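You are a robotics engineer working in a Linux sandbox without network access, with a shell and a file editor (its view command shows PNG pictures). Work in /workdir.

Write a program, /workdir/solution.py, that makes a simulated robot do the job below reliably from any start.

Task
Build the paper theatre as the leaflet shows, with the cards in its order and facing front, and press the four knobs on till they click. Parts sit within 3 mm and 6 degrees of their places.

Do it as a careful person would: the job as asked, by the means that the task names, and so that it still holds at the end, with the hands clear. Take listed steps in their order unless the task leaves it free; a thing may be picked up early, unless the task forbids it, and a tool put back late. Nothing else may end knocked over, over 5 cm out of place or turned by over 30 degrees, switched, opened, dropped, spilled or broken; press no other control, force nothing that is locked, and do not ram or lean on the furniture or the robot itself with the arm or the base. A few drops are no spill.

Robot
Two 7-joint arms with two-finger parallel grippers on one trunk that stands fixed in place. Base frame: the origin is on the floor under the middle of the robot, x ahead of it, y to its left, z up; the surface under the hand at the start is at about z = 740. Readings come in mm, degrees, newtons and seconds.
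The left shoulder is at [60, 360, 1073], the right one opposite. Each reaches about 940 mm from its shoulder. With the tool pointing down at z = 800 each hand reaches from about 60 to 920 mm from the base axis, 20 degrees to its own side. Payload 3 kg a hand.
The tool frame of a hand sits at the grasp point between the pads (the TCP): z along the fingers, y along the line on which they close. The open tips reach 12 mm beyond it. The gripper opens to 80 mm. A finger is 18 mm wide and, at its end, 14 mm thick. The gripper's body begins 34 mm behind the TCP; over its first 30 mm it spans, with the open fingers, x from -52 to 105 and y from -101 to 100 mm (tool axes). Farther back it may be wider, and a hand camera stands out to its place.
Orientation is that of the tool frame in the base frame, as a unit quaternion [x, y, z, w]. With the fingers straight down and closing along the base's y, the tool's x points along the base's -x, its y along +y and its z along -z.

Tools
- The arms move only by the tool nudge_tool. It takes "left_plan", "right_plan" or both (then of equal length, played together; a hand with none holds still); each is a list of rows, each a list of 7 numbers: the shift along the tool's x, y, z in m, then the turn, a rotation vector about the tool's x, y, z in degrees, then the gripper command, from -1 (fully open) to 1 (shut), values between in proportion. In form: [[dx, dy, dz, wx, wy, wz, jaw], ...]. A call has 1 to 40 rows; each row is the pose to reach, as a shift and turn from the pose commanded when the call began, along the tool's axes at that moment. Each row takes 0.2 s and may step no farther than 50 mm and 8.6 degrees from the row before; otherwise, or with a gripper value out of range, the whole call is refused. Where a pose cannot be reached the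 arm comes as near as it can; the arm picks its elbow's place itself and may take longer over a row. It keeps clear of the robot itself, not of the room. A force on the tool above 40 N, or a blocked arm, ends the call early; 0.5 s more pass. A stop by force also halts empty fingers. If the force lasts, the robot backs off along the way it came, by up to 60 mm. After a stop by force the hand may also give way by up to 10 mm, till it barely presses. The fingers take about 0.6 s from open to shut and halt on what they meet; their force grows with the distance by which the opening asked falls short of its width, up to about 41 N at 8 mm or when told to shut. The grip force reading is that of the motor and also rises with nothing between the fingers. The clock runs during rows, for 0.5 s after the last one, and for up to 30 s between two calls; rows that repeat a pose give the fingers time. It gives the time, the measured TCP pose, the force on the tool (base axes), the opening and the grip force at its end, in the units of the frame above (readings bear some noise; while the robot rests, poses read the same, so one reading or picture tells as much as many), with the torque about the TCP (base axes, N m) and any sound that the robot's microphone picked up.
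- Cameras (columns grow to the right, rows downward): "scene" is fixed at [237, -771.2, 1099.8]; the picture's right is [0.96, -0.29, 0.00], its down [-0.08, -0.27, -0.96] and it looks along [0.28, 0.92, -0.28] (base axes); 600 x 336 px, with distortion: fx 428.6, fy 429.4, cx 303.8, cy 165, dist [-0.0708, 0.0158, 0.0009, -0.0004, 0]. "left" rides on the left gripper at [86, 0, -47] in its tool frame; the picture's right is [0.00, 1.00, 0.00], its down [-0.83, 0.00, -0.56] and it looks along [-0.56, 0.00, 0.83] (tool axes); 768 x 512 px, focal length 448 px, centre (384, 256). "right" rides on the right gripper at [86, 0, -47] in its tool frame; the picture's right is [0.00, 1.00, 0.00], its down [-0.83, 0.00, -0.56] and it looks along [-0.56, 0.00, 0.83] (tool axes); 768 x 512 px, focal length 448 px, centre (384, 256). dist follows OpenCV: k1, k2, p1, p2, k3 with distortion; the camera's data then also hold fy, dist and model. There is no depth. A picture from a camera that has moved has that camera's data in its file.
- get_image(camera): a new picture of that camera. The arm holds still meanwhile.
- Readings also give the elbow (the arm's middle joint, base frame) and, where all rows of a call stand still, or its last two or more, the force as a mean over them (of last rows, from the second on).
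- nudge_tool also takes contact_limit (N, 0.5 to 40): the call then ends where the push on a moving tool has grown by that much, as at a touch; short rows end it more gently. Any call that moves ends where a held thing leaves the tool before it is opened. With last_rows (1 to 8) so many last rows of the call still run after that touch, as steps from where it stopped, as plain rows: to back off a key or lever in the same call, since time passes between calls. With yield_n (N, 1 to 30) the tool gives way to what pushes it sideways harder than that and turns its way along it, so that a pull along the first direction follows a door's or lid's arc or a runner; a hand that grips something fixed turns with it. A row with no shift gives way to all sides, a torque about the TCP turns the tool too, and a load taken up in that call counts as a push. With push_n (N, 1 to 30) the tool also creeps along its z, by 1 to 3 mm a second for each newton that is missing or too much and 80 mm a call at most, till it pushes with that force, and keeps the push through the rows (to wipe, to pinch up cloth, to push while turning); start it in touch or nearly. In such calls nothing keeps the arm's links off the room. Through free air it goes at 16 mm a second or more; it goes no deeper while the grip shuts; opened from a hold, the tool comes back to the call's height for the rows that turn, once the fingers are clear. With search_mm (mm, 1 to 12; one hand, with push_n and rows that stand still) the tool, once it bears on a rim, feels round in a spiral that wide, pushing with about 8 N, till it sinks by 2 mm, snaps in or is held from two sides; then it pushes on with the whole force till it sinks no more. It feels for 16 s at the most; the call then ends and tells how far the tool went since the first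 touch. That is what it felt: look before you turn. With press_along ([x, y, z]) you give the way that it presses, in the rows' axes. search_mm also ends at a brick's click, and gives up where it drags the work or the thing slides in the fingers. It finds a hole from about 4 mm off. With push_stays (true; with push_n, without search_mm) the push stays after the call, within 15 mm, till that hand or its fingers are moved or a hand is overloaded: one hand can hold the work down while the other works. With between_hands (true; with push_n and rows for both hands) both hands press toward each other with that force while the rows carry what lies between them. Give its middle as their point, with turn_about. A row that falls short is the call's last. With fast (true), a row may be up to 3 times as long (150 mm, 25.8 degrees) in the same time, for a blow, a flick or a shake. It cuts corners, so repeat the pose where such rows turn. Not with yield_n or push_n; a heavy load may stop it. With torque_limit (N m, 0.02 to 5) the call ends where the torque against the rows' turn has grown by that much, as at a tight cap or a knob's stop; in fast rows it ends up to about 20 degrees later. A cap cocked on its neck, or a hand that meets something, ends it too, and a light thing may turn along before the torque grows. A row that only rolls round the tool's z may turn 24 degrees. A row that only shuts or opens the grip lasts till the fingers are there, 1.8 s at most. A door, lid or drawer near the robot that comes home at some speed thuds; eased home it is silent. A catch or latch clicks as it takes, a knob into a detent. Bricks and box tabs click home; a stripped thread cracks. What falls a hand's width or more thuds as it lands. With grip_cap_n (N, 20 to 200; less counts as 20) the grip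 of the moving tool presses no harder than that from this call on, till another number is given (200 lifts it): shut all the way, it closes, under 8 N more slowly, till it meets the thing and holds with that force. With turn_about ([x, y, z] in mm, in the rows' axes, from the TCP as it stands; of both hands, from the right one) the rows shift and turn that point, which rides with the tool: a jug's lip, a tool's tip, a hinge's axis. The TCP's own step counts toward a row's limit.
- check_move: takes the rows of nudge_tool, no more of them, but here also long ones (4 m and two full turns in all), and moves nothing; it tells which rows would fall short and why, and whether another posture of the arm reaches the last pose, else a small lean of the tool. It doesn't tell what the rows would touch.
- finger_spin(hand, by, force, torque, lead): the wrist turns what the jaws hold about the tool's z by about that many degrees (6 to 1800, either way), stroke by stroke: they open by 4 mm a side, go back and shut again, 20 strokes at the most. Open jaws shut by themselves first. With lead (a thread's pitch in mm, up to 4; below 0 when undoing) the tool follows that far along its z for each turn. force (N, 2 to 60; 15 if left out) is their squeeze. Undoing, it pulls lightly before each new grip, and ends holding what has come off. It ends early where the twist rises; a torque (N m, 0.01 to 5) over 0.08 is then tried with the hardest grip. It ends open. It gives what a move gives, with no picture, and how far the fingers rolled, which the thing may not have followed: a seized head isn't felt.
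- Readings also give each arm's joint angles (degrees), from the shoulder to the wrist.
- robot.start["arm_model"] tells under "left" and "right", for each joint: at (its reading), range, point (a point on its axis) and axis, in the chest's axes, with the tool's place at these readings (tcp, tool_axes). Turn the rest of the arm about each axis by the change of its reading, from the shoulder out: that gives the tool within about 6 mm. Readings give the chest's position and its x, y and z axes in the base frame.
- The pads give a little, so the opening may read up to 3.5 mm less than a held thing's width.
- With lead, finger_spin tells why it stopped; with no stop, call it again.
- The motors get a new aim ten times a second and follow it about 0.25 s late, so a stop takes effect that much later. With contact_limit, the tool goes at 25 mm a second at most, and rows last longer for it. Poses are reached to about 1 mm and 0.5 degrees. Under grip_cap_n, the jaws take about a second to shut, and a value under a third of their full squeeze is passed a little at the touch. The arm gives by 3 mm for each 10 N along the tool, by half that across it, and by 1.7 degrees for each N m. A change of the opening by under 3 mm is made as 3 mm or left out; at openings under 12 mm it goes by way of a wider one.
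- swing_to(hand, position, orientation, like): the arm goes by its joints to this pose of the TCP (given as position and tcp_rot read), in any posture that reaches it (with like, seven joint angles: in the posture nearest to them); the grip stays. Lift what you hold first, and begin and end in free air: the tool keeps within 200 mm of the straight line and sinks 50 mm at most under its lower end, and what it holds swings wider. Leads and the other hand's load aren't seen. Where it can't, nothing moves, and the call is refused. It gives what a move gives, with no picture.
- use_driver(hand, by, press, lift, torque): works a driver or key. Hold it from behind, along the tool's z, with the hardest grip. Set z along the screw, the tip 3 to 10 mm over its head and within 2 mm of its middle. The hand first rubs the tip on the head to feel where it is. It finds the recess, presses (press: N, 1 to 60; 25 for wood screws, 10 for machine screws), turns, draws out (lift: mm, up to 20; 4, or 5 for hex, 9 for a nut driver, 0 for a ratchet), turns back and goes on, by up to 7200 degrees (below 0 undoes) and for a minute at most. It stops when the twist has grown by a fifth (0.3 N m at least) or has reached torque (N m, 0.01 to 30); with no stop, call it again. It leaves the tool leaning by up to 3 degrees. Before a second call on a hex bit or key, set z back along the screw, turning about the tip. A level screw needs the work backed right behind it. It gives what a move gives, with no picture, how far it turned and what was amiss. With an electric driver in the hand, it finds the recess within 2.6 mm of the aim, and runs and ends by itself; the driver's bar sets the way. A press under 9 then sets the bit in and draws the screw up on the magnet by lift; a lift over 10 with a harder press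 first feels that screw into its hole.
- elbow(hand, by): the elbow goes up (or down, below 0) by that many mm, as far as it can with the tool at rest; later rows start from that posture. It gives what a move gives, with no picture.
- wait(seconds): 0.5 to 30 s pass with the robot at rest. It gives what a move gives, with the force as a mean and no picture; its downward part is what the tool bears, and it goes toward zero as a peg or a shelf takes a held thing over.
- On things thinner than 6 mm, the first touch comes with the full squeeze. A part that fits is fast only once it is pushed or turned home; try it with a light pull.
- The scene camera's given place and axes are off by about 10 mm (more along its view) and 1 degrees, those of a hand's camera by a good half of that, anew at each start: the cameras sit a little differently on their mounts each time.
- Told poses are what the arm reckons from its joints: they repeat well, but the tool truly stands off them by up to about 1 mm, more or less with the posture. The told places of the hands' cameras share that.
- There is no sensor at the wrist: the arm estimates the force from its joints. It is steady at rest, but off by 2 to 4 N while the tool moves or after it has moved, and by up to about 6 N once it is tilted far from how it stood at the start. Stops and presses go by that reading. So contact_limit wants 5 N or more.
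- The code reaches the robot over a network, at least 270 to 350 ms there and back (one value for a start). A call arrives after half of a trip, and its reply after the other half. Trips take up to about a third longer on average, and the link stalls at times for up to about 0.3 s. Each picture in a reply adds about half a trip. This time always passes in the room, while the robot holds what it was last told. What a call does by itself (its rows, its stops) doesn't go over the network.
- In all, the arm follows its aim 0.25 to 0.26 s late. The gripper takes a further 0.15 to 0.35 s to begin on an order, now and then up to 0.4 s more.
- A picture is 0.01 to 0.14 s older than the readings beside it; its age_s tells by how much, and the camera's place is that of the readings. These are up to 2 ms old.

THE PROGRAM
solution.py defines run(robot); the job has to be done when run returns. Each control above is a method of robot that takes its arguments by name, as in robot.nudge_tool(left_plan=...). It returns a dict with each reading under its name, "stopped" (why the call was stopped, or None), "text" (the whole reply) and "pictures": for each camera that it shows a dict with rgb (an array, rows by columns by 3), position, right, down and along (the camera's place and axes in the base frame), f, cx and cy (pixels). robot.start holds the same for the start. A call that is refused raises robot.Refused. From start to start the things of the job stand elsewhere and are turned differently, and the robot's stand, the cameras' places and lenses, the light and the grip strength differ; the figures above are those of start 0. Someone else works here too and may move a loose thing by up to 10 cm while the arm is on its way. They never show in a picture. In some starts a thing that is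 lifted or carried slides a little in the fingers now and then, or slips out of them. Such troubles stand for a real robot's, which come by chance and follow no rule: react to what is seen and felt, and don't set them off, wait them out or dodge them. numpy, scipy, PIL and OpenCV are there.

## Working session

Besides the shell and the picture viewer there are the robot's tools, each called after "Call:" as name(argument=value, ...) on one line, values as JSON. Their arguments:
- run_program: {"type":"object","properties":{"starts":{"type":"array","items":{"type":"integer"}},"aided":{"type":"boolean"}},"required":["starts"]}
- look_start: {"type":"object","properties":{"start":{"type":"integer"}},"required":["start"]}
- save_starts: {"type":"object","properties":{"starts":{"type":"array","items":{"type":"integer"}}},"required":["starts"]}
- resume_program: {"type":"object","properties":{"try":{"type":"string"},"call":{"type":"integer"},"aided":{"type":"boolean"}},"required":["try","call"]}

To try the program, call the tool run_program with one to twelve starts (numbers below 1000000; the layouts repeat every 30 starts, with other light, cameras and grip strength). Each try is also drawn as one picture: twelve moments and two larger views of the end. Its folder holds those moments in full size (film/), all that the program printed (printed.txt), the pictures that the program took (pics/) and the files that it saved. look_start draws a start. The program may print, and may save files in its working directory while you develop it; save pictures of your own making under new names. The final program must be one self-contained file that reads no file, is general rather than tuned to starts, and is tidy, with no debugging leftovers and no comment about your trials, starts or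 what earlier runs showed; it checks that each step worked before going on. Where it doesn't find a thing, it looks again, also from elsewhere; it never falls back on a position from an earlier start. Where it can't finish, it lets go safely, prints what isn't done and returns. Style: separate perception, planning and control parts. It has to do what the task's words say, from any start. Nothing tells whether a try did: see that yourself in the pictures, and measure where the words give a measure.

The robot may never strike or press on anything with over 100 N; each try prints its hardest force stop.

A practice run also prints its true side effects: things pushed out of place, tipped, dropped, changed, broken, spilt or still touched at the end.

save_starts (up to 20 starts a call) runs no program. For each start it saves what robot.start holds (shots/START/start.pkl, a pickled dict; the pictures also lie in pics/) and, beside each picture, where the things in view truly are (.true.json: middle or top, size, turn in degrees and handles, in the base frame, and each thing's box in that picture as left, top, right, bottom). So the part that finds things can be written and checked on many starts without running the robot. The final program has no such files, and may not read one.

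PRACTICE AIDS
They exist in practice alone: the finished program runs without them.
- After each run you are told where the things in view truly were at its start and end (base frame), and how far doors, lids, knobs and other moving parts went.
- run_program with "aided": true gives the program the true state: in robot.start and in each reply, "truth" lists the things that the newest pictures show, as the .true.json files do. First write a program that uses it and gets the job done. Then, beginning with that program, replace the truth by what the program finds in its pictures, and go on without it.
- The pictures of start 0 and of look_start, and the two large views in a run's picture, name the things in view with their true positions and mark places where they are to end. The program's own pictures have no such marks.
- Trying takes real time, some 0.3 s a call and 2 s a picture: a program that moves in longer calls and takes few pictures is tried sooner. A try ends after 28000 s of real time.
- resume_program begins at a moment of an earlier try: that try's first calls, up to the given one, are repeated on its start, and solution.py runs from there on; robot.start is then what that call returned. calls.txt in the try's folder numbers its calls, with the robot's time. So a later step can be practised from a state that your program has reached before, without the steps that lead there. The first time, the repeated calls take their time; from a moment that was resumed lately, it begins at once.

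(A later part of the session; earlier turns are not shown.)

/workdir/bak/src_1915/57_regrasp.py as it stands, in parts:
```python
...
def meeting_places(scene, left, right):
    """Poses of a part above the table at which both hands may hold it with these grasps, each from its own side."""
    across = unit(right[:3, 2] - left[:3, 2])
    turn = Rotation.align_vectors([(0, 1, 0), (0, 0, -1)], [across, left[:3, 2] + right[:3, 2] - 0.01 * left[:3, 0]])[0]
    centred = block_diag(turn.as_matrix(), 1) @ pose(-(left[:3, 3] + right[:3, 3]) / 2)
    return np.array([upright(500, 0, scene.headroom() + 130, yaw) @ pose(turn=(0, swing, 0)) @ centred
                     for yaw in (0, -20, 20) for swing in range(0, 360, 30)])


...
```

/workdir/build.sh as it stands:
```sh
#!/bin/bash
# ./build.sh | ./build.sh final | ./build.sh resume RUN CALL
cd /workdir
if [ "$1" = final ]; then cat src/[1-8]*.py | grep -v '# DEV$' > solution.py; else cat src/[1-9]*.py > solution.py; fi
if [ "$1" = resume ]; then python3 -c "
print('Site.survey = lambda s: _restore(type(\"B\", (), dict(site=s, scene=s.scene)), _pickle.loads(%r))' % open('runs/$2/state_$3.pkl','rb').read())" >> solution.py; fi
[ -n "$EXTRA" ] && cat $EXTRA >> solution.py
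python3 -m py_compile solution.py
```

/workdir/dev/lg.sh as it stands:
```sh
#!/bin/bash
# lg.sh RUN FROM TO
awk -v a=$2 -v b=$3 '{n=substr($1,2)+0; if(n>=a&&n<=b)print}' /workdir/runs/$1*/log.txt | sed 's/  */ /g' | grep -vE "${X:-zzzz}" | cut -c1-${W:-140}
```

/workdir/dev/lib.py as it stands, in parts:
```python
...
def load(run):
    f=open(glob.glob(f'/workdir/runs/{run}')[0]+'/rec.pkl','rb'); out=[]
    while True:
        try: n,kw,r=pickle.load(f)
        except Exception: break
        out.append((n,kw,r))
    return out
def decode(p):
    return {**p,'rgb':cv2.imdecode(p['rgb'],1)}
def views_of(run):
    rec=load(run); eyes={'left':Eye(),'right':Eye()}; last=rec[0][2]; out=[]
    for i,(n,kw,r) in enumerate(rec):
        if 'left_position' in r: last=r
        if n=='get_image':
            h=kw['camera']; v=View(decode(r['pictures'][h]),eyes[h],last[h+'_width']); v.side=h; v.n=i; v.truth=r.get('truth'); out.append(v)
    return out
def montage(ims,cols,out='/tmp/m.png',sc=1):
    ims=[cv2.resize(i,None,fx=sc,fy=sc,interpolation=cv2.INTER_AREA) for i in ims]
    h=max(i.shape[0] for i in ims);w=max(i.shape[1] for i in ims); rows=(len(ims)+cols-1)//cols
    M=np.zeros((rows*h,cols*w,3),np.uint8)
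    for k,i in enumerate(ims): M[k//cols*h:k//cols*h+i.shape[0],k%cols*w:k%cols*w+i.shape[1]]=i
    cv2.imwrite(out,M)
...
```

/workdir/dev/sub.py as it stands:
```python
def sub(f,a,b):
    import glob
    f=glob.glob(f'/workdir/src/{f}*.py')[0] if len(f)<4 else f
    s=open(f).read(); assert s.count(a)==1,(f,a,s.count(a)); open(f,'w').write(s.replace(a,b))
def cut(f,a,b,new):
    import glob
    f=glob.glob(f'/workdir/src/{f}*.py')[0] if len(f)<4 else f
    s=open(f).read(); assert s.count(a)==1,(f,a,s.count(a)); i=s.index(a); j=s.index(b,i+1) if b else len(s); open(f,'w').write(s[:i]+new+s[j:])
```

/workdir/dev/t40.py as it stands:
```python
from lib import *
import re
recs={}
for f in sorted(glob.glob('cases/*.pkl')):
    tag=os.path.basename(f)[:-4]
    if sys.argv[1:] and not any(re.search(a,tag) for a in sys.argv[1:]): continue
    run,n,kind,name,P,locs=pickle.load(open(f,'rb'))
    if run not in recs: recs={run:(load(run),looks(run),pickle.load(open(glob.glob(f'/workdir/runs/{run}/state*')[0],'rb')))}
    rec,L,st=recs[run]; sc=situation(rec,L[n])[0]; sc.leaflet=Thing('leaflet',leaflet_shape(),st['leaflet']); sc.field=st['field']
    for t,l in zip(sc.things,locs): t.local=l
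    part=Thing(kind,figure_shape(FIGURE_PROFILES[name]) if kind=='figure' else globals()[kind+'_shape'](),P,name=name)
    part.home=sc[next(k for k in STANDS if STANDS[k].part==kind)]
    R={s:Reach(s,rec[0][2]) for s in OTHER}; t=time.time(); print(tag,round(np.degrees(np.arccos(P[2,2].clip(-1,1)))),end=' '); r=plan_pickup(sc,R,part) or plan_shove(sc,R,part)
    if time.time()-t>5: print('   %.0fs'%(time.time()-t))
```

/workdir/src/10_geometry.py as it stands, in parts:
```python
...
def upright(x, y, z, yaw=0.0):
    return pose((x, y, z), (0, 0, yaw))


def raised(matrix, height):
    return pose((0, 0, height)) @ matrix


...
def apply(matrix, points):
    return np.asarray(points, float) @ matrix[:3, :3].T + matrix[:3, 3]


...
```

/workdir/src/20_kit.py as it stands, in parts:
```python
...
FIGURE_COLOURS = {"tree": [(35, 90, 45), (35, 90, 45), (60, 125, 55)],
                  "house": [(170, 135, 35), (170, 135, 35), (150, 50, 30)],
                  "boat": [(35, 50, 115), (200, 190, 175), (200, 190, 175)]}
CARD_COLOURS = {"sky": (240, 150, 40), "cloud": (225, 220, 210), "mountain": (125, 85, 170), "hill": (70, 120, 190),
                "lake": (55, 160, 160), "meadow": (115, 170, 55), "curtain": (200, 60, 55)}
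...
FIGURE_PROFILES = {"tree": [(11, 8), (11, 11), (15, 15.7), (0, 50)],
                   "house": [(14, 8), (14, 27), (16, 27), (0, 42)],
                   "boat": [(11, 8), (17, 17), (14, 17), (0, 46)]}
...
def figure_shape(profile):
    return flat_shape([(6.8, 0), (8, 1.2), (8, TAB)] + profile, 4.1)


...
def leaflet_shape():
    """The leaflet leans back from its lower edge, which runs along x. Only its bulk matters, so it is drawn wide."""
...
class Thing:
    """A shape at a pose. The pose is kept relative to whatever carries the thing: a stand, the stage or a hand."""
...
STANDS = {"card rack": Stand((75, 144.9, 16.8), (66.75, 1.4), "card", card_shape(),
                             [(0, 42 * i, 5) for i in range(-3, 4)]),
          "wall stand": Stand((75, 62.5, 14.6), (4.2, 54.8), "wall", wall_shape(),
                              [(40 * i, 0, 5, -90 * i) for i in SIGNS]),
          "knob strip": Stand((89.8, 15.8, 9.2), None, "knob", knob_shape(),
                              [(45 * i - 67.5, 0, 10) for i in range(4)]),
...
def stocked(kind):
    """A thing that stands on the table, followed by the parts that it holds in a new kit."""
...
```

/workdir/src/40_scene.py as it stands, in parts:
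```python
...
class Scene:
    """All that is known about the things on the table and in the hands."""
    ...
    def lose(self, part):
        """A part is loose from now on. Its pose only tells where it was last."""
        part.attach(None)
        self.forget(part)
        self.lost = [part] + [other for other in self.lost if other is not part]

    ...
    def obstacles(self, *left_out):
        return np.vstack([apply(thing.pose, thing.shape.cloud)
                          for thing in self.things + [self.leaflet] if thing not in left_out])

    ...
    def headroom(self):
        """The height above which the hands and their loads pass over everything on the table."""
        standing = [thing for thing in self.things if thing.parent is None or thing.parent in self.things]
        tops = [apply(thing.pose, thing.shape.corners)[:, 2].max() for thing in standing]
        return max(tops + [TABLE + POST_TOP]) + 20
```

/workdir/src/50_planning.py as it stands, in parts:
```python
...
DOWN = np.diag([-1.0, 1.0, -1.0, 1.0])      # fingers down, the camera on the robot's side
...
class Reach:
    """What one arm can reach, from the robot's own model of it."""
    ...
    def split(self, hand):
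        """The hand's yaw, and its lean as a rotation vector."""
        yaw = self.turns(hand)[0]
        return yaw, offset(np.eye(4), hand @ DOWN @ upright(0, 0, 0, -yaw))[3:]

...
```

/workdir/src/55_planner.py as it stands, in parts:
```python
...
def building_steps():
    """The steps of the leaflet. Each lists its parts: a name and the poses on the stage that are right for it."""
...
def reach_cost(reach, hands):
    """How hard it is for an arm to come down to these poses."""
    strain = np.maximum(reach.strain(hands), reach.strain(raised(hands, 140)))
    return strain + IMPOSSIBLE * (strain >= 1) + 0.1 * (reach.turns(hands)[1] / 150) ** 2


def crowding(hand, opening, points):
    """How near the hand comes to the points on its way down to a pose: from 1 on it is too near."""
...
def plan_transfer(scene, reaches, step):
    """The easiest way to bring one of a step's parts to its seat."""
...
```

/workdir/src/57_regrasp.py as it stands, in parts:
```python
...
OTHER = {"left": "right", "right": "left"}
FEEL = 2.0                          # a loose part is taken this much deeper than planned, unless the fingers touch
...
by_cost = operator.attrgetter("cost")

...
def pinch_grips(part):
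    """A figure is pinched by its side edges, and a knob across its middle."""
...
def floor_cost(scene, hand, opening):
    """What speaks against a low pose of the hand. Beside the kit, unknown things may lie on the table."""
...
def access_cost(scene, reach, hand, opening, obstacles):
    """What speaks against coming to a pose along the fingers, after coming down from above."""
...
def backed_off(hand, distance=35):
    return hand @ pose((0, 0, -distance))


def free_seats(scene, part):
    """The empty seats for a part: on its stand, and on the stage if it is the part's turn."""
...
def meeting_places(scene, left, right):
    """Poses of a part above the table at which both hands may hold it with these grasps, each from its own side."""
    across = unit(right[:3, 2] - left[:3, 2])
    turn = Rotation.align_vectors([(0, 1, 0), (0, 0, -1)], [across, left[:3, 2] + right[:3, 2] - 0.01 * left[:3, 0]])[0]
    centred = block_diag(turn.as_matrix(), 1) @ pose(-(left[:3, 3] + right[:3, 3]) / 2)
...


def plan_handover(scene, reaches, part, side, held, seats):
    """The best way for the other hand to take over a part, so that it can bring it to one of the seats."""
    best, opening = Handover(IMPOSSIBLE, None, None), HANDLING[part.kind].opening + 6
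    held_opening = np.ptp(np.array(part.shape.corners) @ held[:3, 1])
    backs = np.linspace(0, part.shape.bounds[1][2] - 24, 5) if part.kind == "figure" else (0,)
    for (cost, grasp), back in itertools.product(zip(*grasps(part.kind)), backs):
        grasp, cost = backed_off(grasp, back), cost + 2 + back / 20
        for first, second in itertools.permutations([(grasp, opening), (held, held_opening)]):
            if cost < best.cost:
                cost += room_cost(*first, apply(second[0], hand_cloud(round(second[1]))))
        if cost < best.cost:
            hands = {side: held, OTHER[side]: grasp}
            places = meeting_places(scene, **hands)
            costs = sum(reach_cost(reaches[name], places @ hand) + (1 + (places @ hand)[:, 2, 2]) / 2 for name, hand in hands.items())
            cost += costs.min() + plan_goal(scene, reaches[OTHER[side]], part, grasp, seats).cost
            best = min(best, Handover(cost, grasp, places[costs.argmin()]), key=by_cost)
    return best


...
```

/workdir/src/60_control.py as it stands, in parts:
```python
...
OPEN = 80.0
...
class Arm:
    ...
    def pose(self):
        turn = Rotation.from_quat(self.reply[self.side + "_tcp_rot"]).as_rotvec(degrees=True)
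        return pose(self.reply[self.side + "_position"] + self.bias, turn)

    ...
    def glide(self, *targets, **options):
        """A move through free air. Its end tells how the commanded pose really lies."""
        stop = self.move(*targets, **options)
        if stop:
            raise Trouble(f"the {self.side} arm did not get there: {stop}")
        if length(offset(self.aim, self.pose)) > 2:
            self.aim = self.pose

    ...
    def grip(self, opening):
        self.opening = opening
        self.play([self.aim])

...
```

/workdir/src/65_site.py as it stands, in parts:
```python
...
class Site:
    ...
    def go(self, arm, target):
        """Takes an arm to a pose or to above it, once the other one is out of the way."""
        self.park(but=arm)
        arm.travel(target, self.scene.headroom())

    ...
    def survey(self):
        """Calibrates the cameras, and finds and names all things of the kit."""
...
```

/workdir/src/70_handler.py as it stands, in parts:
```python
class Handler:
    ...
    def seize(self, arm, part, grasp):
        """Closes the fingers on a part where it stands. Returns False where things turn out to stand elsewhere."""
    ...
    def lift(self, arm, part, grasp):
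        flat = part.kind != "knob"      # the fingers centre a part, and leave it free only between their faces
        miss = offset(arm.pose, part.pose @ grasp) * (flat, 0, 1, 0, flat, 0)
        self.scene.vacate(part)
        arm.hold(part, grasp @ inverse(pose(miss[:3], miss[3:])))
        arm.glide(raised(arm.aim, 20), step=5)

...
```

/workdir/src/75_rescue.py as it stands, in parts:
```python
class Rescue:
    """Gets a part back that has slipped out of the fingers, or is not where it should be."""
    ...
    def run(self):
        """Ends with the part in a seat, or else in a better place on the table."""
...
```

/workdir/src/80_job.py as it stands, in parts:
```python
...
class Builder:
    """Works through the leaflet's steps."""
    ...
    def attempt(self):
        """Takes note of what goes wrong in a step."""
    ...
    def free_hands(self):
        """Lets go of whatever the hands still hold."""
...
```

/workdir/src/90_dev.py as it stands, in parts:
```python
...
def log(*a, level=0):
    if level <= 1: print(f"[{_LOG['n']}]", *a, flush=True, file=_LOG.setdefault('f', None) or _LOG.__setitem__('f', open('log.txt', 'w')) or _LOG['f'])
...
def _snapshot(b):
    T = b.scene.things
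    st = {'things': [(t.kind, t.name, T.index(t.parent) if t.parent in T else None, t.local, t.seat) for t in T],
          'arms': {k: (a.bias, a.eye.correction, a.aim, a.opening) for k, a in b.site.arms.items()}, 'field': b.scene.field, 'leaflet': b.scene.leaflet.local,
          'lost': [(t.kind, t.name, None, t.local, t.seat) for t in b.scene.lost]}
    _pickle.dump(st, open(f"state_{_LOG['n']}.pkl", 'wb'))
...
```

```bash
cd /workdir/dev; cat > /tmp/e.py <<'EOF'
from sub import *
cut('57','''    return np.array([upright(500, 0, scene.headroom()''','''def plan_handover''','''    return raised(MEETINGS @ centred, scene.headroom())


''')
sub('57','''by_cost = ''','''MEETINGS = np.array([upright(500, 0, 130, yaw) @ pose(turn=(0, swing, 0)) for yaw in (0, -20, 20) for swing in range(0, 360, 30)])
by_cost = ''')
EOF
grep -q MEETINGS ../src/57_regrasp.py || PYTHONPATH=. python3 /tmp/e.py
(python3 t40.py '^(12hill|2knob|2wall|3boat)' > /tmp/a.txt &  python3 t40.py '^(3tree|4tree|9boat|9wall|9tree)' > /tmp/b.txt; wait); cat /tmp/a.txt /tmp/b.txt | sed 's/array(.*\]),//; s/\[0\] *//' | tr '\n' ';'
cat > x_drop.py <<'EOF'


def _build(b):
    S, sc, H = b.site, b.scene, b.handler
    S.survey(); _snapshot(b)
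    rng = np.random.default_rng(int(sc['stage'].pose[0, 3] * 10))
    figs = list(rng.permutation(list(FIGURE_COLOURS))); cards = list(rng.permutation(list(CARD_COLOURS)))
    for name in [figs[0], 'knob', figs[1], cards[0], 'wall', cards[1]]:
        job = [j for st in building_steps() for j in st if j[0] == name]
        plan = plan_transfer(sc, S.reaches, job); arm, part = S.arms[plan.side], plan.part
        with b.attempt():
            if not (H.seize(arm, part, plan.grasp) or H.seize(arm, part, plan.grasp)): continue
            H.lift(arm, part, plan.grasp)
            if rng.random() < 0.4: arm.glide(raised(arm.aim, rng.uniform(40, 110)))
            else:
                shift = (sc['stage'].pose[:3, 3] - arm.aim[:3, 3]) * (1, 1, 0) * rng.uniform(0.1, 0.55)
                S.go(arm, pose(shift) @ arm.aim @ upright(0, 0, 0, rng.uniform(-15, 15)))
            arm.load = None; sc.lose(part); arm.grip(OPEN); log('DROP', name)
        b.free_hands(); b.setbacks = 0
        for k in range(6):
            if part not in sc.lost or b.setbacks > 3: break
            _snapshot(b)
            with b.attempt(): Rescue(H, part).run()
            b.free_hands()
        log('RESULT', name, part not in sc.lost and part.parent.name, k)
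Builder.build = _build
_print = print
def print(*a, **k):
    if k or not str(a[0]).startswith(('Setback', 'Not done')): _print(*a, **k)
EOF
cd ..; EXTRA=dev/x_drop.py ./build.sh
```

```text
12hill 90 pickup 4.98 ('left',  -40, 78);   27s;2knob 132 pickup 20.0 None;shove 0.0 left [ 35.71 -13.     0.  ];2wall 86 pickup 6.74 ('left',  30, 64);3boat 95 pickup 20.0 None;shove 10.0 None [ 6.6  37.42  0.  ];3tree 108 pickup 20.0 None;shove 1.2 left [19.   32.91  0.  ];4tree 62 pickup 20.0 None;shove 0.0 left [-6.6  37.42  0.  ];   5s;9boat 90 pickup 20.0 None;shove 10.0 None [19.   32.91  0.  ];   5s;9tree 114 pickup 5.17 ('left',  0, 22);   10s;9wall 81 pickup 20.0 None;shove 1.29 right [20.  0.  0.];
```

Call:
run_program(starts=[0,3,4,9,12,17], aided=true)

```text
start 0: the program ran to its end; ended at 991 s after 393 calls; force stops 0; side effects: none; picture: runs/027_start0/film.png
truly, at the start (base frame, mm): theatre stage middle [593.0, 35.0, 809.0], turned 140.0 degrees; side wall middle [638.0, -155.0, 801.0], turned -91.0 degrees; side wall middle [636.0, -225.0, 801.0], turned 89.0 degrees; sky card middle [699.0, 252.0, 795.0], turned -93.0 degrees; cloud card middle [493.0, 262.0, 795.0], turned -93.0 degrees; mountain card middle [617.0, 256.0, 795.0], turned -93.0 degrees; hill card middle [450.0, 265.0, 795.0], turned -93.0 degrees; lake card middle [576.0, 258.0, 795.0], turned -93.0 degrees; meadow card middle [657.0, 254.0, 795.0], turned -93.0 degrees; curtain card middle [535.0, 260.0, 795.0], turned -93.0 degrees; theatre roof middle [469.0, -206.0, 760.0], turned -75.0 degrees; tree figure middle [383.0, 8.0, 771.0], turned -104.0 degrees; house figure middle [411.0, 114.0, 767.0], turned -104.0 degrees; boat figure middle [397.0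, 61.0, 769.0], turned -104.0 degrees; roof knob middle [348.0, -110.0, 759.0], turned -96.0 degrees; roof knob middle [343.0, -155.0, 759.0], turned -96.0 degrees
truly, at the end (base frame, mm): theatre stage middle [593.0, 34.0, 809.0], turned 140.0 degrees; side wall middle [638.0, -156.0, 801.0], turned -91.0 degrees; side wall middle [632.0, -229.0, 811.0], turned 89.0 degrees; sky card middle [664.0, 243.0, 795.0], turned -85.0 degrees; cloud card middle [454.0, 227.0, 801.0], turned -84.0 degrees; mountain card middle [583.0, 235.0, 795.0], turned -85.0 degrees; hill card middle [416.0, 218.0, 795.0], turned -85.0 degrees; lake card middle [485.0, 205.0, 802.0], turned -95.0 degrees; meadow card middle [625.0, 241.0, 801.0], turned -85.0 degrees; curtain card middle [473.0, 147.0, 809.0], turned -77.0 degrees; theatre roof middle [469.0, -206.0, 760.0], turned -75.0 degrees; tree figure middle [382.0, 4.0, 771.0], turned -104.0 degrees; house figure middle [633.0, 82.0, 771.0], turned -40.0 degrees; boat figure middle [396.0, 57.0, 769.0], turned -104.0 degrees; roof knob middle [348.0, -110.0, 759.0], turned -96.0 degrees; roof knob middle [343.0, -155.0, 759.0], turned -96.0 degrees
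real 1079 cpu 164

start 3: the program ran to its end; ended at 1246 s after 485 calls; force stops 0; side effects: none; picture: runs/027_start3/film.png
truly, at the start (base frame, mm): theatre stage middle [667.0, 25.0, 809.0], turned 99.0 degrees; side wall middle [796.0, -194.0, 801.0], turned -107.0 degrees; side wall middle [777.0, -261.0, 801.0], turned 73.0 degrees; sky card middle [748.0, 248.0, 795.0], turned -92.0 degrees; cloud card middle [542.0, 255.0, 795.0], turned -92.0 degrees; mountain card middle [666.0, 251.0, 795.0], turned -92.0 degrees; hill card middle [500.0, 256.0, 795.0], turned -92.0 degrees; lake card middle [625.0, 252.0, 795.0], turned -92.0 degrees; meadow card middle [706.0, 250.0, 795.0], turned -92.0 degrees; curtain card middle [584.0, 254.0, 795.0], turned -92.0 degrees; theatre roof middle [620.0, -205.0, 760.0], turned -87.0 degrees; tree figure middle [528.0, -48.0, 771.0], turned -75.0 degrees; house figure middle [499.0, 58.0, 767.0], turned -75.0 degrees; boat figure middle [514.0, 5.0, 769.0], turned -75.0 degrees; roof knob middle [503.0, -166.0, 759.0], turned -95.0 degrees; roof knob middle [499.0, -210.0, 759.0], turned -95.0 degrees
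truly, at the end (base frame, mm): theatre stage middle [667.0, 26.0, 809.0], turned 99.0 degrees; side wall middle [798.0, -195.0, 801.0], turned -106.0 degrees; side wall middle [779.0, -265.0, 801.0], turned 74.0 degrees; sky card middle [748.0, 248.0, 795.0], turned -92.0 degrees; cloud card middle [543.0, 255.0, 795.0], turned -92.0 degrees; mountain card middle [667.0, 252.0, 795.0], turned -92.0 degrees; hill card middle [499.0, 256.0, 795.0], turned -92.0 degrees; lake card middle [621.0, 253.0, 795.0], turned -92.0 degrees; meadow card middle [708.0, 250.0, 795.0], turned -92.0 degrees; curtain card middle [584.0, 254.0, 795.0], turned -92.0 degrees; theatre roof middle [620.0, -205.0, 760.0], turned -87.0 degrees; tree figure middle [530.0, -48.0, 771.0], turned -74.0 degrees; house figure middle [559.0, 30.0, 742.0], turned 48.0 degrees; boat figure middle [514.0, 5.0, 769.0], turned -73.0 degrees; roof knob middle [503.0, -166.0, 759.0], turned -95.0 degrees; roof knob middle [528.0, 168.0, 748.0], turned 28.0 degrees
real 1168 cpu 157

start 4: the program ran to its end; ended at 1260 s after 503 calls; force stops 0; side effects: none; picture: runs/027_start4/film.png
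truly, at the start (base frame, mm): theatre stage middle [600.0, -116.0, 809.0], turned -89.0 degrees; side wall middle [678.0, -353.0, 801.0], turned -105.0 degrees; side wall middle [660.0, -421.0, 801.0], turned 75.0 degrees; sky card middle [678.0, 121.0, 795.0], turned -81.0 degrees; cloud card middle [474.0, 89.0, 795.0], turned -81.0 degrees; mountain card middle [596.0, 108.0, 795.0], turned -81.0 degrees; hill card middle [432.0, 82.0, 795.0], turned -81.0 degrees; lake card middle [557.0, 102.0, 795.0], turned -81.0 degrees; meadow card middle [636.0, 115.0, 795.0], turned -81.0 degrees; curtain card middle [515.0, 95.0, 795.0], turned -81.0 degrees; theatre roof middle [499.0, -333.0, 760.0], turned -89.0 degrees; tree figure middle [457.0, -151.0, 771.0], turned -74.0 degrees; house figure middle [427.0, -45.0, 767.0], turned -74.0 degrees; boat figure middle [442.0, -98.0, 769.0], turned -74.0 degrees; roof knob middle [395.0, -263.0, 759.0], turned -86.0 degrees; roof knob middle [398.0, -308.0, 759.0], turned -86.0 degrees
truly, at the end (base frame, mm): theatre stage middle [600.0, -116.0, 809.0], turned -89.0 degrees; side wall middle [676.0, -330.0, 801.0], turned -106.0 degrees; side wall middle [631.0, -408.0, 761.0], turned -164.0 degrees; sky card middle [695.0, 93.0, 757.0], turned -69.0 degrees; cloud card middle [458.0, 93.0, 795.0], turned -82.0 degrees; mountain card middle [586.0, 110.0, 795.0], turned -82.0 degrees; hill card middle [419.0, 87.0, 795.0], turned -82.0 degrees; lake card middle [541.0, 104.0, 795.0], turned -82.0 degrees; meadow card middle [625.0, 115.0, 795.0], turned -82.0 degrees; curtain card middle [500.0, 98.0, 795.0], turned -82.0 degrees; theatre roof middle [499.0, -333.0, 760.0], turned -89.0 degrees; tree figure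 middle [458.0, -151.0, 771.0], turned -74.0 degrees; house figure middle [427.0, -46.0, 767.0], turned -74.0 degrees; boat figure middle [442.0, -98.0, 769.0], turned -74.0 degrees; roof knob middle [395.0, -263.0, 759.0], turned -125.0 degrees; roof knob middle [398.0, -308.0, 759.0], turned -86.0 degrees
real 1146 cpu 188

start 9: the program ran to its end; ended at 1067 s after 429 calls; force stops 0; side effects: none; picture: runs/027_start9/film.png
truly, at the start (base frame, mm): theatre stage middle [618.0, 5.0, 809.0], turned -89.0 degrees; side wall middle [712.0, -257.0, 801.0], turned -94.0 degrees; side wall middle [707.0, -326.0, 801.0], turned 86.0 degrees; sky card middle [733.0, 242.0, 795.0], turned -89.0 degrees; cloud card middle [527.0, 238.0, 795.0], turned -89.0 degrees; mountain card middle [651.0, 240.0, 795.0], turned -89.0 degrees; hill card middle [485.0, 237.0, 795.0], turned -89.0 degrees; lake card middle [611.0, 239.0, 795.0], turned -89.0 degrees; meadow card middle [691.0, 241.0, 795.0], turned -89.0 degrees; curtain card middle [569.0, 238.0, 795.0], turned -89.0 degrees; theatre roof middle [558.0, -263.0, 760.0], turned -95.0 degrees; tree figure middle [474.0, 3.0, 771.0], turned -85.0 degrees; house figure middle [465.0, 113.0, 767.0], turned -85.0 degrees; boat figure middle [470.0, 58.0, 769.0], turned -85.0 degrees; roof knob middle [436.0, -163.0, 759.0], turned -86.0 degrees; roof knob middle [439.0, -208.0, 759.0], turned -86.0 degrees
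truly, at the end (base frame, mm): theatre stage middle [622.0, 33.0, 809.0], turned -92.0 degrees; side wall middle [730.0, -246.0, 746.0], turned -111.0 degrees; side wall middle [526.0, -189.0, 759.0], turned -6.0 degrees; cloud card middle [527.0, 238.0, 795.0], turned -88.0 degrees; mountain card middle [655.0, 242.0, 795.0], turned -88.0 degrees; hill card middle [488.0, 237.0, 795.0], turned -88.0 degrees; lake card middle [616.0, 241.0, 795.0], turned -88.0 degrees; curtain card middle [574.0, 241.0, 795.0], turned -88.0 degrees; theatre roof middle [557.0, -288.0, 760.0], turned -95.0 degrees; tree figure middle [474.0, 3.0, 771.0], turned -84.0 degrees; house figure middle [466.0, 113.0, 767.0], turned -86.0 degrees; boat figure middle [526.0, 111.0, 742.0], turned 168.0 degrees; roof knob middle [442.0, -253.0, 759.0], turned -86.0 degrees; roof knob middle [445.0, -298.0, 759.0], turned -86.0 degrees; red brush pen middle [527.0, -576.0, 759.0], turned -90.0 degrees; pink brush pen middle [527.0, -541.0, 759.0], turned -90.0 degrees
real 1156 cpu 153

start 12: the program ran to its end; ended at 1281 s after 476 calls; force stops 1, the hardest at 47 N; side effects: none; picture: runs/027_start12/film.png
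truly, at the start (base frame, mm): theatre stage middle [603.0, 34.0, 809.0], turned -123.0 degrees; side wall middle [660.0, -150.0, 801.0], turned -90.0 degrees; side wall middle [659.0, -219.0, 801.0], turned 90.0 degrees; sky card middle [682.0, 258.0, 795.0], turned -97.0 degrees; cloud card middle [477.0, 283.0, 795.0], turned -97.0 degrees; mountain card middle [600.0, 268.0, 795.0], turned -97.0 degrees; hill card middle [435.0, 288.0, 795.0], turned -97.0 degrees; lake card middle [560.0, 273.0, 795.0], turned -97.0 degrees; meadow card middle [640.0, 263.0, 795.0], turned -97.0 degrees; curtain card middle [519.0, 278.0, 795.0], turned -97.0 degrees; theatre roof middle [502.0, -241.0, 760.0], turned -102.0 degrees; tree figure middle [421.0, -31.0, 771.0], turned -60.0 degrees; house figure middle [366.0, 64.0, 767.0], turned -60.0 degrees; boat figure middle [393.0, 17.0, 769.0], turned -60.0 degrees; roof knob middle [367.0, -154.0, 759.0], turned -90.0 degrees; roof knob middle [367.0, -199.0, 759.0], turned -90.0 degrees
truly, at the end (base frame, mm): theatre stage middle [603.0, 35.0, 809.0], turned -123.0 degrees; side wall middle [660.0, -147.0, 801.0], turned -90.0 degrees; side wall middle [659.0, -219.0, 801.0], turned 90.0 degrees; sky card middle [682.0, 258.0, 795.0], turned -97.0 degrees; cloud card middle [472.0, 285.0, 795.0], turned -97.0 degrees; mountain card middle [600.0, 268.0, 795.0], turned -97.0 degrees; hill card middle [436.0, 288.0, 795.0], turned -97.0 degrees; lake card middle [561.0, 273.0, 795.0], turned -97.0 degrees; meadow card middle [640.0, 263.0, 795.0], turned -97.0 degrees; curtain card middle [520.0, 278.0, 795.0], turned -97.0 degrees; theatre roof middle [502.0, -241.0, 760.0], turned -102.0 degrees; tree figure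 middle [421.0, -31.0, 771.0], turned -60.0 degrees; house figure middle [473.0, 96.0, 742.0], turned -47.0 degrees; boat figure middle [523.0, 25.0, 773.0], turned -122.0 degrees; roof knob middle [367.0, -154.0, 759.0], turned 23.0 degrees; roof knob middle [367.0, -199.0, 759.0], turned -90.0 degrees
real 1205 cpu 175

start 17: the program ran to its end; ended at 657 s after 275 calls; force stops 0; side effects: none; picture: runs/027_start17/film.png
truly, at the start (base frame, mm): theatre stage middle [793.0, -6.0, 809.0], turned 14.0 degrees; side wall middle [823.0, -189.0, 801.0], turned -97.0 degrees; side wall middle [814.0, -258.0, 801.0], turned 83.0 degrees; sky card middle [828.0, 247.0, 795.0], turned -85.0 degrees; cloud card middle [623.0, 229.0, 795.0], turned -85.0 degrees; mountain card middle [746.0, 240.0, 795.0], turned -85.0 degrees; hill card middle [581.0, 226.0, 795.0], turned -85.0 degrees; lake card middle [706.0, 236.0, 795.0], turned -85.0 degrees; meadow card middle [787.0, 243.0, 795.0], turned -85.0 degrees; curtain card middle [665.0, 233.0, 795.0], turned -85.0 degrees; theatre roof middle [664.0, -217.0, 760.0], turned -94.0 degrees; tree figure middle [548.0, -49.0, 771.0], turned -86.0 degrees; house figure middle [539.0, 61.0, 767.0], turned -86.0 degrees; boat figure middle [544.0, 6.0, 769.0], turned -86.0 degrees; roof knob middle [556.0, -192.0, 759.0], turned -92.0 degrees; roof knob middle [554.0, -237.0, 759.0], turned -92.0 degrees
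truly, at the end (base frame, mm): theatre stage middle [793.0, -6.0, 809.0], turned 14.0 degrees; side wall middle [864.0, -200.0, 761.0], turned 163.0 degrees; side wall middle [814.0, -260.0, 801.0], turned 82.0 degrees; sky card middle [821.0, 247.0, 795.0], turned -85.0 degrees; cloud card middle [612.0, 229.0, 795.0], turned -85.0 degrees; mountain card middle [738.0, 239.0, 795.0], turned -85.0 degrees; hill card middle [573.0, 226.0, 795.0], turned -85.0 degrees; lake card middle [696.0, 236.0, 795.0], turned -85.0 degrees; meadow card middle [784.0, 243.0, 795.0], turned -85.0 degrees; curtain card middle [655.0, 233.0, 795.0], turned -85.0 degrees; theatre roof middle [659.0, -299.0, 760.0], turned -94.0 degrees; tree figure middle [546.0, -47.0, 771.0], turned -86.0 degrees; roof knob middle [556.0, -192.0, 759.0], turned -177.0 degrees; roof knob middle [554.0, -237.0, 759.0], turned -92.0 degrees; roof knob middle [553.0, -282.0, 759.0], turned -92.0 degrees; roof knob middle [551.0, -327.0, 759.0], turned -92.0 degrees
real 629 cpu 83
```

```bash
cd /workdir; cat > dev/rs.py <<'EOF'
import glob,re,sys
for d in sorted(glob.glob('/workdir/runs/'+sys.argv[1]+'*')):
    print('==',d[14:]); out=''
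    for l in open(d+'/log.txt'):
        n=l.split()[0]; l=' '.join(l.split()[1:])
        if l.startswith('DROP'): out=n+l[5:]+':'
        elif l.startswith('LOCATED'): out+=' L'+re.findall(r'[-\d.]+',l)[-1].lstrip('0')
        elif l.startswith('pickup'): out+=' '+n+'P'+(l.split()[1]+l[l.rfind('),')+1:-1].replace(' ','') if 'None' not in l else '-')
        elif l.startswith(('shove','GAUGED','HANDED','GOAL','closed','short')): out+=' '+l[:3]+l.split()[1]
        elif l.startswith('SET DOWN'): out+=' SET'
        elif l.startswith('FAILED'): out+=' F'
        elif l.startswith('TROUBLE'): out+=' '+n+'<'+' '.join(l.split()[-4:])+'>'
        elif l.startswith('RESULT'): print(out,'=>',l.split(' ',2)[2]); out=''
    if out: print(out)
EOF
python3 dev/rs.py 027
```

```text
== 027_start0
[43]house: L.88 L.89 [60]P5.13,0,40 sho-2.0 clo28.8 GAU0.82 HAN3.1 GAU0.84 GOA0.01 => stage 1
[108]knob: L.88 L.89 => knob strip 1
[133]tree: L.8 L.85 => figure stand 1
[160]curtain: L.9 L.89 [177]P1.29,0,18 sho-2.0 clo4.3 GAU0.56 GOA1.01 [208]<stay in its place> [208]<TROUBLE, putting back 1.05> => card rack 1
[239]wall: L.91 L.9 [255]P2.51,0,32 sho-2.0 clo13.0 [269]<stay in the fingers> L.56 L.81 [287]P5.04,0,32 sho-2.0 clo12.7 GAU0.78 HAN13.0 GAU0.76 GOA1.02 => wall stand 2
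[345]sky: L.92 L.91 [361]P1.24,0,18 sho-2.0 clo2.5 GAU0.79 GOA1.0 => card rack 1
== 027_start12
[45]house: L.87 L.91 [62]P- sho0.0 [67]<up where it lay> L.87 L.92 [86]P- sho0.0 [91]<up where it lay> L.89 L.92 [111]P- sho0.0 [117]<up where it lay> L.87 L.92 [136]P- sho0.0 [141]<up where it lay> => False 4
[152]knob: L.8 L.83 [168]P3.7,0,32 sho0.8 clo15.9 GOA10.0 SET L.87 L.85 [199]P1.34,0,32 sho-2.0 clo15.9 GOA1.0 [209]<the arm fell short> [209]<TROUBLE, putting back 1.0> [211]<the arm fell short> SET L.85 L.84 [232]P1.34,0,32 sho-2.0 clo16.2 GOA1.0 => knob strip 3
[260]boat: L.52 L.37 L.88 L.84 [297]P1.04,0,22 sho-2.0 clo4.1 GAU0.87 GOA0.62 => stage 1
[335]cloud: L.86 L.88 [351]P1.74,-15,24 sho-2.0 clo2.4 GAU0.78 GOA1.14 => card rack 1
[390]wall: L.87 L.81 => wall stand 1
[415]hill: L.91 L.91 [433]P4.32,-15,24 sho-2.0 clo2.2 GAU0.85 HAN1.9 GAU0.79 GOA1.0 => card rack 1
== 027_start17
[37]tree: L.84 L.84 [53]P5.49,0,22 sho-2.0 clo3.6 GAU0.76 HAN4.0 GAU0.91 GOA1.0 => figure stand 1
[100]knob: L.82 L.84 [117]P2.01,0,32 sho-2.0 clo16.2 GOA1.0 => knob strip 1
[145]house: L.76 L.8 => figure stand 1
[171]sky: L.87 L.86 [187]P3.02,15,24 sho-2.0 clo2.5 GAU0.83 GOA1.75 => card rack 1
 [230]<out of the fingers> L.86 L.86 [248]P- sho10.0 [248]<wall where it lies> => False 1
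[258]meadow: L.81 L.88 => card rack 1
== 027_start3
[43]tree: L.77 L.79 => figure stand 1
[69]knob: L.7 L.78 [87]P- sho0.0 [91]<up where it lay> L.78 L.78 [110]P4.02,0,24 sho0.7 clo15.7 GOA10.0 SET L.81 L.78 [141]P3.17,0,32 sho1.1 clo15.7 GOA10.0 SET L.75 L.79 [172]P- sho0.0 [177]<up where it lay> L.8 L.77 [197]P- sho0.0 [202]<up where it lay> L.79 L.81 [223]P4.8,0,24 sho-2.0 clo15.7 GOA10.0 SET => False 5
[245]house: L.4 L.37 L. L.9 L.84 [286]P- sho1.55 [291]<up where it lay> L.82 L.91 [311]P- sho10.0 [311]<house where it lies> => False 2
[321]meadow: L.9 L.93 [337]P1.25,0,18 sho-2.0 clo2.6 GAU0.74 GOA1.01 => card rack 1
[378]wall: L.84 L.81 [394]P4.5,30,50 sho-2.0 clo20.2 GAU0.72 GOA1.37 => wall stand 1
[439]mountain: L.89 L.91 [455]P2.14,15,24 sho-2.0 clo1.9 GAU0.86 GOA1.01 => card rack 1
== 027_start4
[44]house: L.84 L.86 => figure stand 1
[72]knob: L.86 L.86 [89]P1.34,0,32 sho-2.0 clo16.4 GOA1.0 => knob strip 1
[115]tree: L.83 L.85 => figure stand 1
[140]cloud: L.85 L.86 [157]P1.93,-15,24 sho13.3 [163]<get round the cloud> L.83 L.84 [179]P5.29,15,24 sho-2.0 clo3.6 [195]<stay in the fingers> L. L.36 L. L.35 L.9 L.86 [248]P1.23,0,18 sho-2.0 clo2.3 GAU0.76 GOA1.07 => card rack 3
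[292]wall: L.9 L.88 [308]P- sho0.0 [312]<up where it lay> L.92 L.9 [331]P- sho0.51 [335]<up where it lay> L.91 L.88 [354]P- sho0.0 [358]<up where it lay> L.93 L.89 [377]P- sho0.0 [381]<up where it lay> => False 4
[394]sky: L.84 L.82 [410]P6.08,48,78 sho-2.0 clo0.0 [434]<stay in the fingers> L.86 L.85 [452]P- sho0.03 [455]<up where it lay> L.83 L.82 [474]P- sho0.3 [478]<up where it lay> L.84 L.82 [496]P- sho0.43 [500]<up where it lay> => False 4
== 027_start9
[43]boat: L.8 L.81 [60]P- sho2.07 [64]<up where it lay> L.77 L.78 [83]P- sho2.04 [89]<up where it lay> L.8 L.81 [108]P- sho10.0 [108]<boat where it lies> => False 3
[117]knob: L.82 L.85 => knob strip 1
[143]tree: L.79 L.82 => figure stand 1
[169]curtain: L.87 L.89 [185]P1.52,0,18 sho-2.0 clo2.3 GAU0.62 GOA1.01 => card rack 1
[223]wall: L.79 L.82 [239]P2.25,0,32 sho-2.0 clo28.7 GAU0.29 GAU0.32 SET [265]<wall in the fingers> L.81 L.77 [281]P5.96,30,50 sho-2.0 clo18.2 GAU0.88 HAN12.9 GAU0.85 GOA1.42 [330]<out the wall stand> [330]<TROUBLE, putting back 1.42> [344]<out the wall stand> SET L.82 L.89 [365]P7.81,-48,78 sho14.6 [372]<get round the wall> => False 3
[382]hill: L.85 L.88 [399]P3.03,-30,24 sho-2.0 clo5.6 GAU0.79 GOA1.03 => card rack 1
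```

```bash
cd /workdir/dev; cat >> lib.py <<'EOF'
def state(run,n):
    """scene, reaches at the first snapshot from call n on"""
    d=glob.glob(f'/workdir/runs/{run}')[0]; n=min(k for k in (int(f.split('_')[-1][:-4]) for f in glob.glob(d+'/state_*')) if k>=n)
    st=pickle.load(open(f'{d}/state_{n}.pkl','rb')); sc=Scene(); proto={t.kind:t for k in Scene.BASES for t in stocked(k)}; A=st['things']+st.get('lost',[])
    T=[Thing(k,figure_shape(FIGURE_PROFILES[m]) if k=='figure' else proto[k].shape,l,None,m) for k,m,p,l,s in A]
    for t,(k,m,p,l,s) in zip(T,A): t.parent=None if p is None else T[p]; t.seat=s
    sc.things,sc.lost=T[:len(st['things'])],T[len(st['things']):]; sc.field,sc.leaflet=st['field'],Thing('leaflet',leaflet_shape(),st['leaflet'])
    for t in T: t.home=next((sc[k] for k in STANDS if STANDS[k].part==t.kind),None)
    start=pickle.load(open(d+'/rec.pkl','rb'))[2]
    return sc,{s:Reach(s,start) for s in OTHER}
EOF
python3 - <<'EOF'
from lib import *
ims=[]
for run,n in (('027_start12',130),('027_start3',305),('027_start9',100),('027_start3',166),('027_start17',242),('027_start9',358)):
    rec=load(run)
    while rec[n][0]!='get_image': n-=1
    im=cv2.rotate(decode(rec[n][2]['pictures'][rec[n][1]['camera']])['rgb'][:,:,::-1],cv2.ROTATE_180).copy(); cv2.putText(im,run[4:]+' '+str(n),(5,35),0,1.1,(0,0,255),2); ims.append(im)
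montage(ims,3,sc=.6)
EOF
```

```text
(no output)
```

View /tmp/m.png

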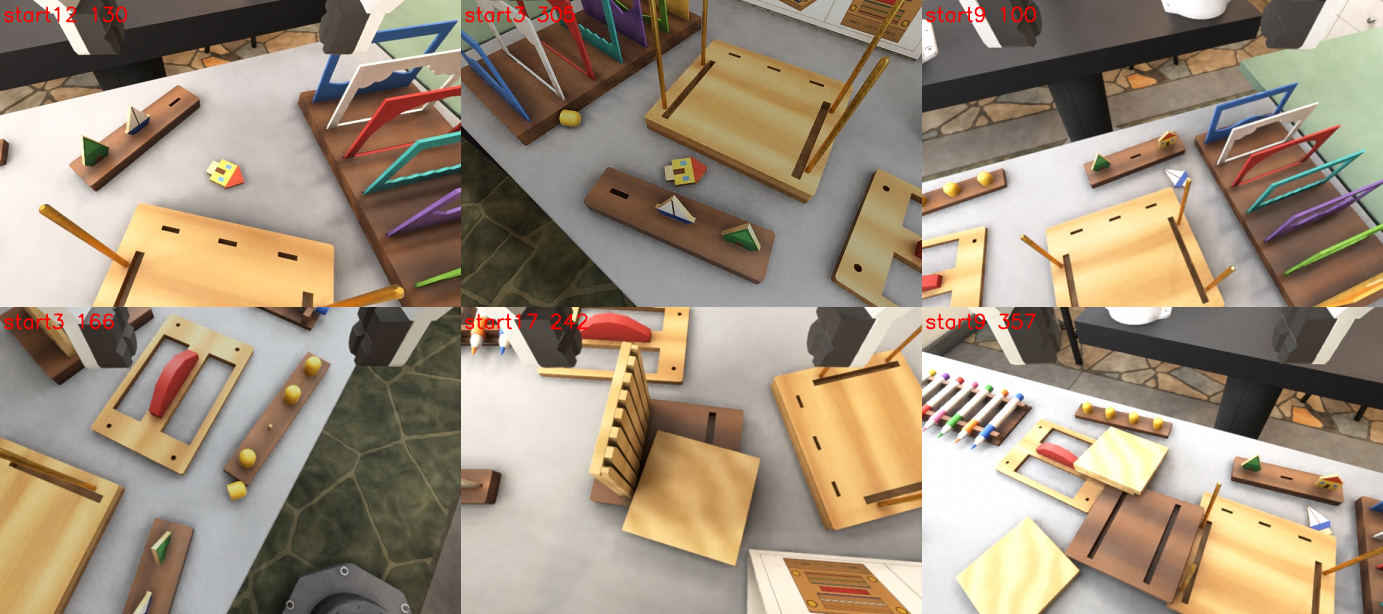

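```bash
cd /workdir/dev; cat > t41.py <<'EOF'
from lib import *
for run,n in (('027_start12',130),('027_start3',305),('027_start9',100)):
    sc,R=state(run,n); part=sc.lost[0]; ob=sc.obstacles(part); seats=free_seats(sc,part); C=collections.Counter()
    for g in pinch_grips(part):
        h=part.pose@g.approach
        if h[2,2]>-.45: continue
        for s,r in R.items():
            if reach_cost(r,h)>10: C['reach']+=1
            elif floor_cost(sc,h,g.opening)>=10: C['floor']+=1
            elif access_cost(sc,r,h,g.opening,ob)>=10:
                C['room '+','.join(t.name for t in sc.things if max(crowding(x,g.opening,apply(t.pose,t.shape.cloud)) for x in [h]+[raised(backed_off(h),k) for k in (25,50,80)])>=1)]+=1
            elif crowding(g.approach,g.opening,part.shape.cloud)>=1: C['self']+=1
            else: C['handover %d'%plan_handover(sc,R,part,s,g.grasp,seats).cost]+=1
    print(run,part.name,dict(C))
EOF
python3 t41.py; X="follow|then" ./lg.sh 027_start3 110 240 | grep -E "LOCATED|SET|pickup|GOAL" | cut -c1-120
```

```text
027_start12 knob {'handover 10': 2906, 'reach': 790, 'room stage': 48}
027_start3 meadow {'self': 1736, 'reach': 1898, 'room mountain': 12, 'room lake': 16, 'room curtain,lake': 8, 'room curtain': 8, 'handover 10': 18, 'room stage': 36, 'room sky': 12}
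027_start9 knob {'handover 10': 2878, 'reach': 846, 'room stage': 20}
[110] LOCATED knob [ 506.71 -113.51 748.35] up [-0.99 0.12 0.02] top towards [-1. -0.04] [30.09 0.78]
[110] pickup 4.02 ('right', array([ -6.58, 0. , -12.39, 0. , 70. , 0. ]), 0, 24)
[118] GOAL 10.0 None [ -7.21 0. -12.62 0. 70. 0. ]
[123] SET DOWN [ 505.31 -108.23 743.46] [0.41 0. 0.91] [10.26 0.19 22.25 0.07 -0.31 -0.25] [-0.6 -0.8 -3.7]
[133] LOCATED knob [ 486.71 -105.55 749.08] up [0.22 0.97 0.01] top towards [-0.98 -0.22] [24.33 0.81]
[141] LOCATED knob [ 486.56 -105.68 748.56] up [-0.92 -0.39 -0.01] top towards [-0.97 -0.23] [27.21 0.78]
[141] pickup 3.17 ('right', array([ -6.58, 0. , -12.39, 0. , 70. , 0. ]), 0, 32)
[150] GOAL 10.0 None [ -7.62 0. -12.77 0. 70. 0. ]
[154] SET DOWN [ 505.31 -108.23 743.46] [0.41 0. 0.91] [10.24 0.44 21.89 -0.08 -0.1 -0.08] [-0.3 -0.3 -2.6]
[164] LOCATED knob [ 496.24 -131.36 748.74] up [0.41 0.91 0.07] top towards [-0.68 -0.73] [20.72 0.75]
[172] LOCATED knob [ 495.95 -131.64 749.19] up [-0.82 0.57 0.04] top towards [-0.67 -0.74] [28.38 0.79]
[172] pickup 20.0 None
[189] LOCATED knob [ 491.08 -126.03 748.71] up [-0.65 0.76 -0.04] top towards [-0.68 -0.73] [21.25 0.8 ]
[197] LOCATED knob [ 490.6 -126.21 748.77] up [-0. -1. -0.02] top towards [-0.67 -0.74] [23.96 0.77]
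[197] pickup 20.0 None
[215] LOCATED knob [ 481.45 -116.77 748.76] up [-0.93 0.36 0.01] top towards [-0.71 -0.7 ] [17.96 0.79]
[223] LOCATED knob [ 481.03 -116.73 748.61] up [ 0.09 1. -0.02] top towards [-0.69 -0.72] [25.12 0.81]
[223] pickup 4.8 ('right', array([-8.12, 0. , -8.17, 0. , 70. , 0. ]), 0, 24)
[230] GOAL 10.0 None [-6.24 0. -7.48 0. 70. 0. ]
[233] SET DOWN [525.31 131.77 744.63] [0.54 0. 0.84] [38.79 0.48 59.89 0.09 0.13 0.04] [-1.4 1.3 -3.5]
```

```bash
cd /workdir/dev; sed -i 's/part=sc.lost\[0\]/part=[p for p in sc.lost if p.kind=="figure"][0]/' t41.py; python3 t41.py; python3 -c "
from lib import *
r=load('027_start3')
for i in (119,120,121,122,123,231,232,233): d=r[i][2]; print(i,len(r[i][1].get('right_plan',[])),d['right_position'],d['right_contact_force'],d['right_ft_torque'],d['right_elbow'],d['right_joint angles'],(d['stopped'] or '')[:130])
r=load('027_start12')
for i in (207,208,209,210,211):
    d=r[i][2]
    if 'stopped' in d: s='left' if 'left_plan' in r[i][1] else 'right'; print(i,s,len(r[i][1][s+'_plan']),d[s+'_position'],d[s+'_tcp_rot'],d[s+'_joint angles'],d['text'][:200].split('time_s')[0])
"
```

```text
027_start12 house {'floor': 560, 'room boat': 8, 'reach': 48, 'handover 10': 8}
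027_start3 house {'floor': 600, 'reach': 24}
027_start9 boat {'floor': 552, 'reach': 72}
119 40 [504.7, -109.2, 923.6] [0.0, 0.3, -4.4] [-0.39, -0.23, -0.02] [64.9, -154.1, 1326.0] [-69.5, -31.7, 111.1, 154.6, 17.4, -18.8, -144.6] 
120 2 [504.4, -109.1, 916.2] [-0.5, 0.0, -2.5] [-0.32, -0.01, 0.02] [69.1, -149.0, 1322.0] [-71.4, -32.5, 113.1, 154.4, 16.9, -19.9, -143.5] 
121 38 [504.3, -108.7, 781.8] [-1.5, -0.3, -2.8] [-0.39, -0.23, 0.09] [109.8, -64.1, 1201.2] [-87.5, -56.9, 130.0, 146.8, 2.8, -32.5, -115.2] 
122 6 [504.3, -108.8, 781.9] [-1.7, -0.3, -2.9] [-0.39, -0.24, 0.09] [109.8, -64.1, 1201.2] [-87.5, -56.9, 130.0, 146.8, 2.8, -32.5, -115.2] 
123 1 [504.3, -108.9, 782.8] [-0.6, -0.8, -3.7] [-0.25, -0.21, 0.08] [110.2, -64.1, 1202.1] [-87.4, -56.7, 129.9, 146.9, 2.7, -32.4, -115.3] 
231 25 [524.5, 130.9, 913.7] [-0.5, 0.1, -2.5] [-0.48, -0.06, -0.04] [310.1, -217.7, 1229.0] [16.0, 52.3, 55.2, 88.0, -75.4, 88.7, -46.6] 
232 39 [524.7, 132.1, 825.4] [-1.8, 0.7, -2.5] [-0.32, -0.05, 0.04] [322.9, -202.8, 1185.8] [18.8, 59.9, 50.3, 86.6, -80.0, 84.0, -42.3] stopped in row 21 (right hand): the force on the tool changed by as much as was asked; the commanded pose now lies on the row's li
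233 1 [524.9, 131.5, 826.0] [-1.4, 1.3, -3.5] [-0.42, -0.02, -0.09] [322.9, -202.8, 1185.8] [18.9, 59.9, 50.2, 86.3, -79.7, 84.4, -42.7] 
207 left 4 [364.5, 171.9, 768.1] [0.707, 0.708, 0.001, 0.0] [139.6, -34.3, -125.0, 152.9, -79.5, 28.1, -2.5] 
208 left 19 [367.5, -110.9, 912.9] [0.782, 0.624, 0.002, 0.0] [163.8, -73.9, -91.3, 118.1, -76.5, 81.5, -2.1] 
209 left 6 [367.3, -110.9, 913.0] [0.782, 0.624, 0.001, 0.0] [163.7, -73.8, -91.4, 118.1, -76.4, 81.4, -2.1] 
210 left 3 [367.3, -110.9, 913.0] [0.782, 0.624, 0.001, 0.0] [163.7, -73.8, -91.4, 118.1, -76.4, 81.4, -2.1] 
211 left 6 [367.3, -110.9, 913.0] [0.782, 0.624, 0.001, 0.0] [163.7, -73.8, -91.4, 118.1, -76.4, 81.4, -2.1] 
```

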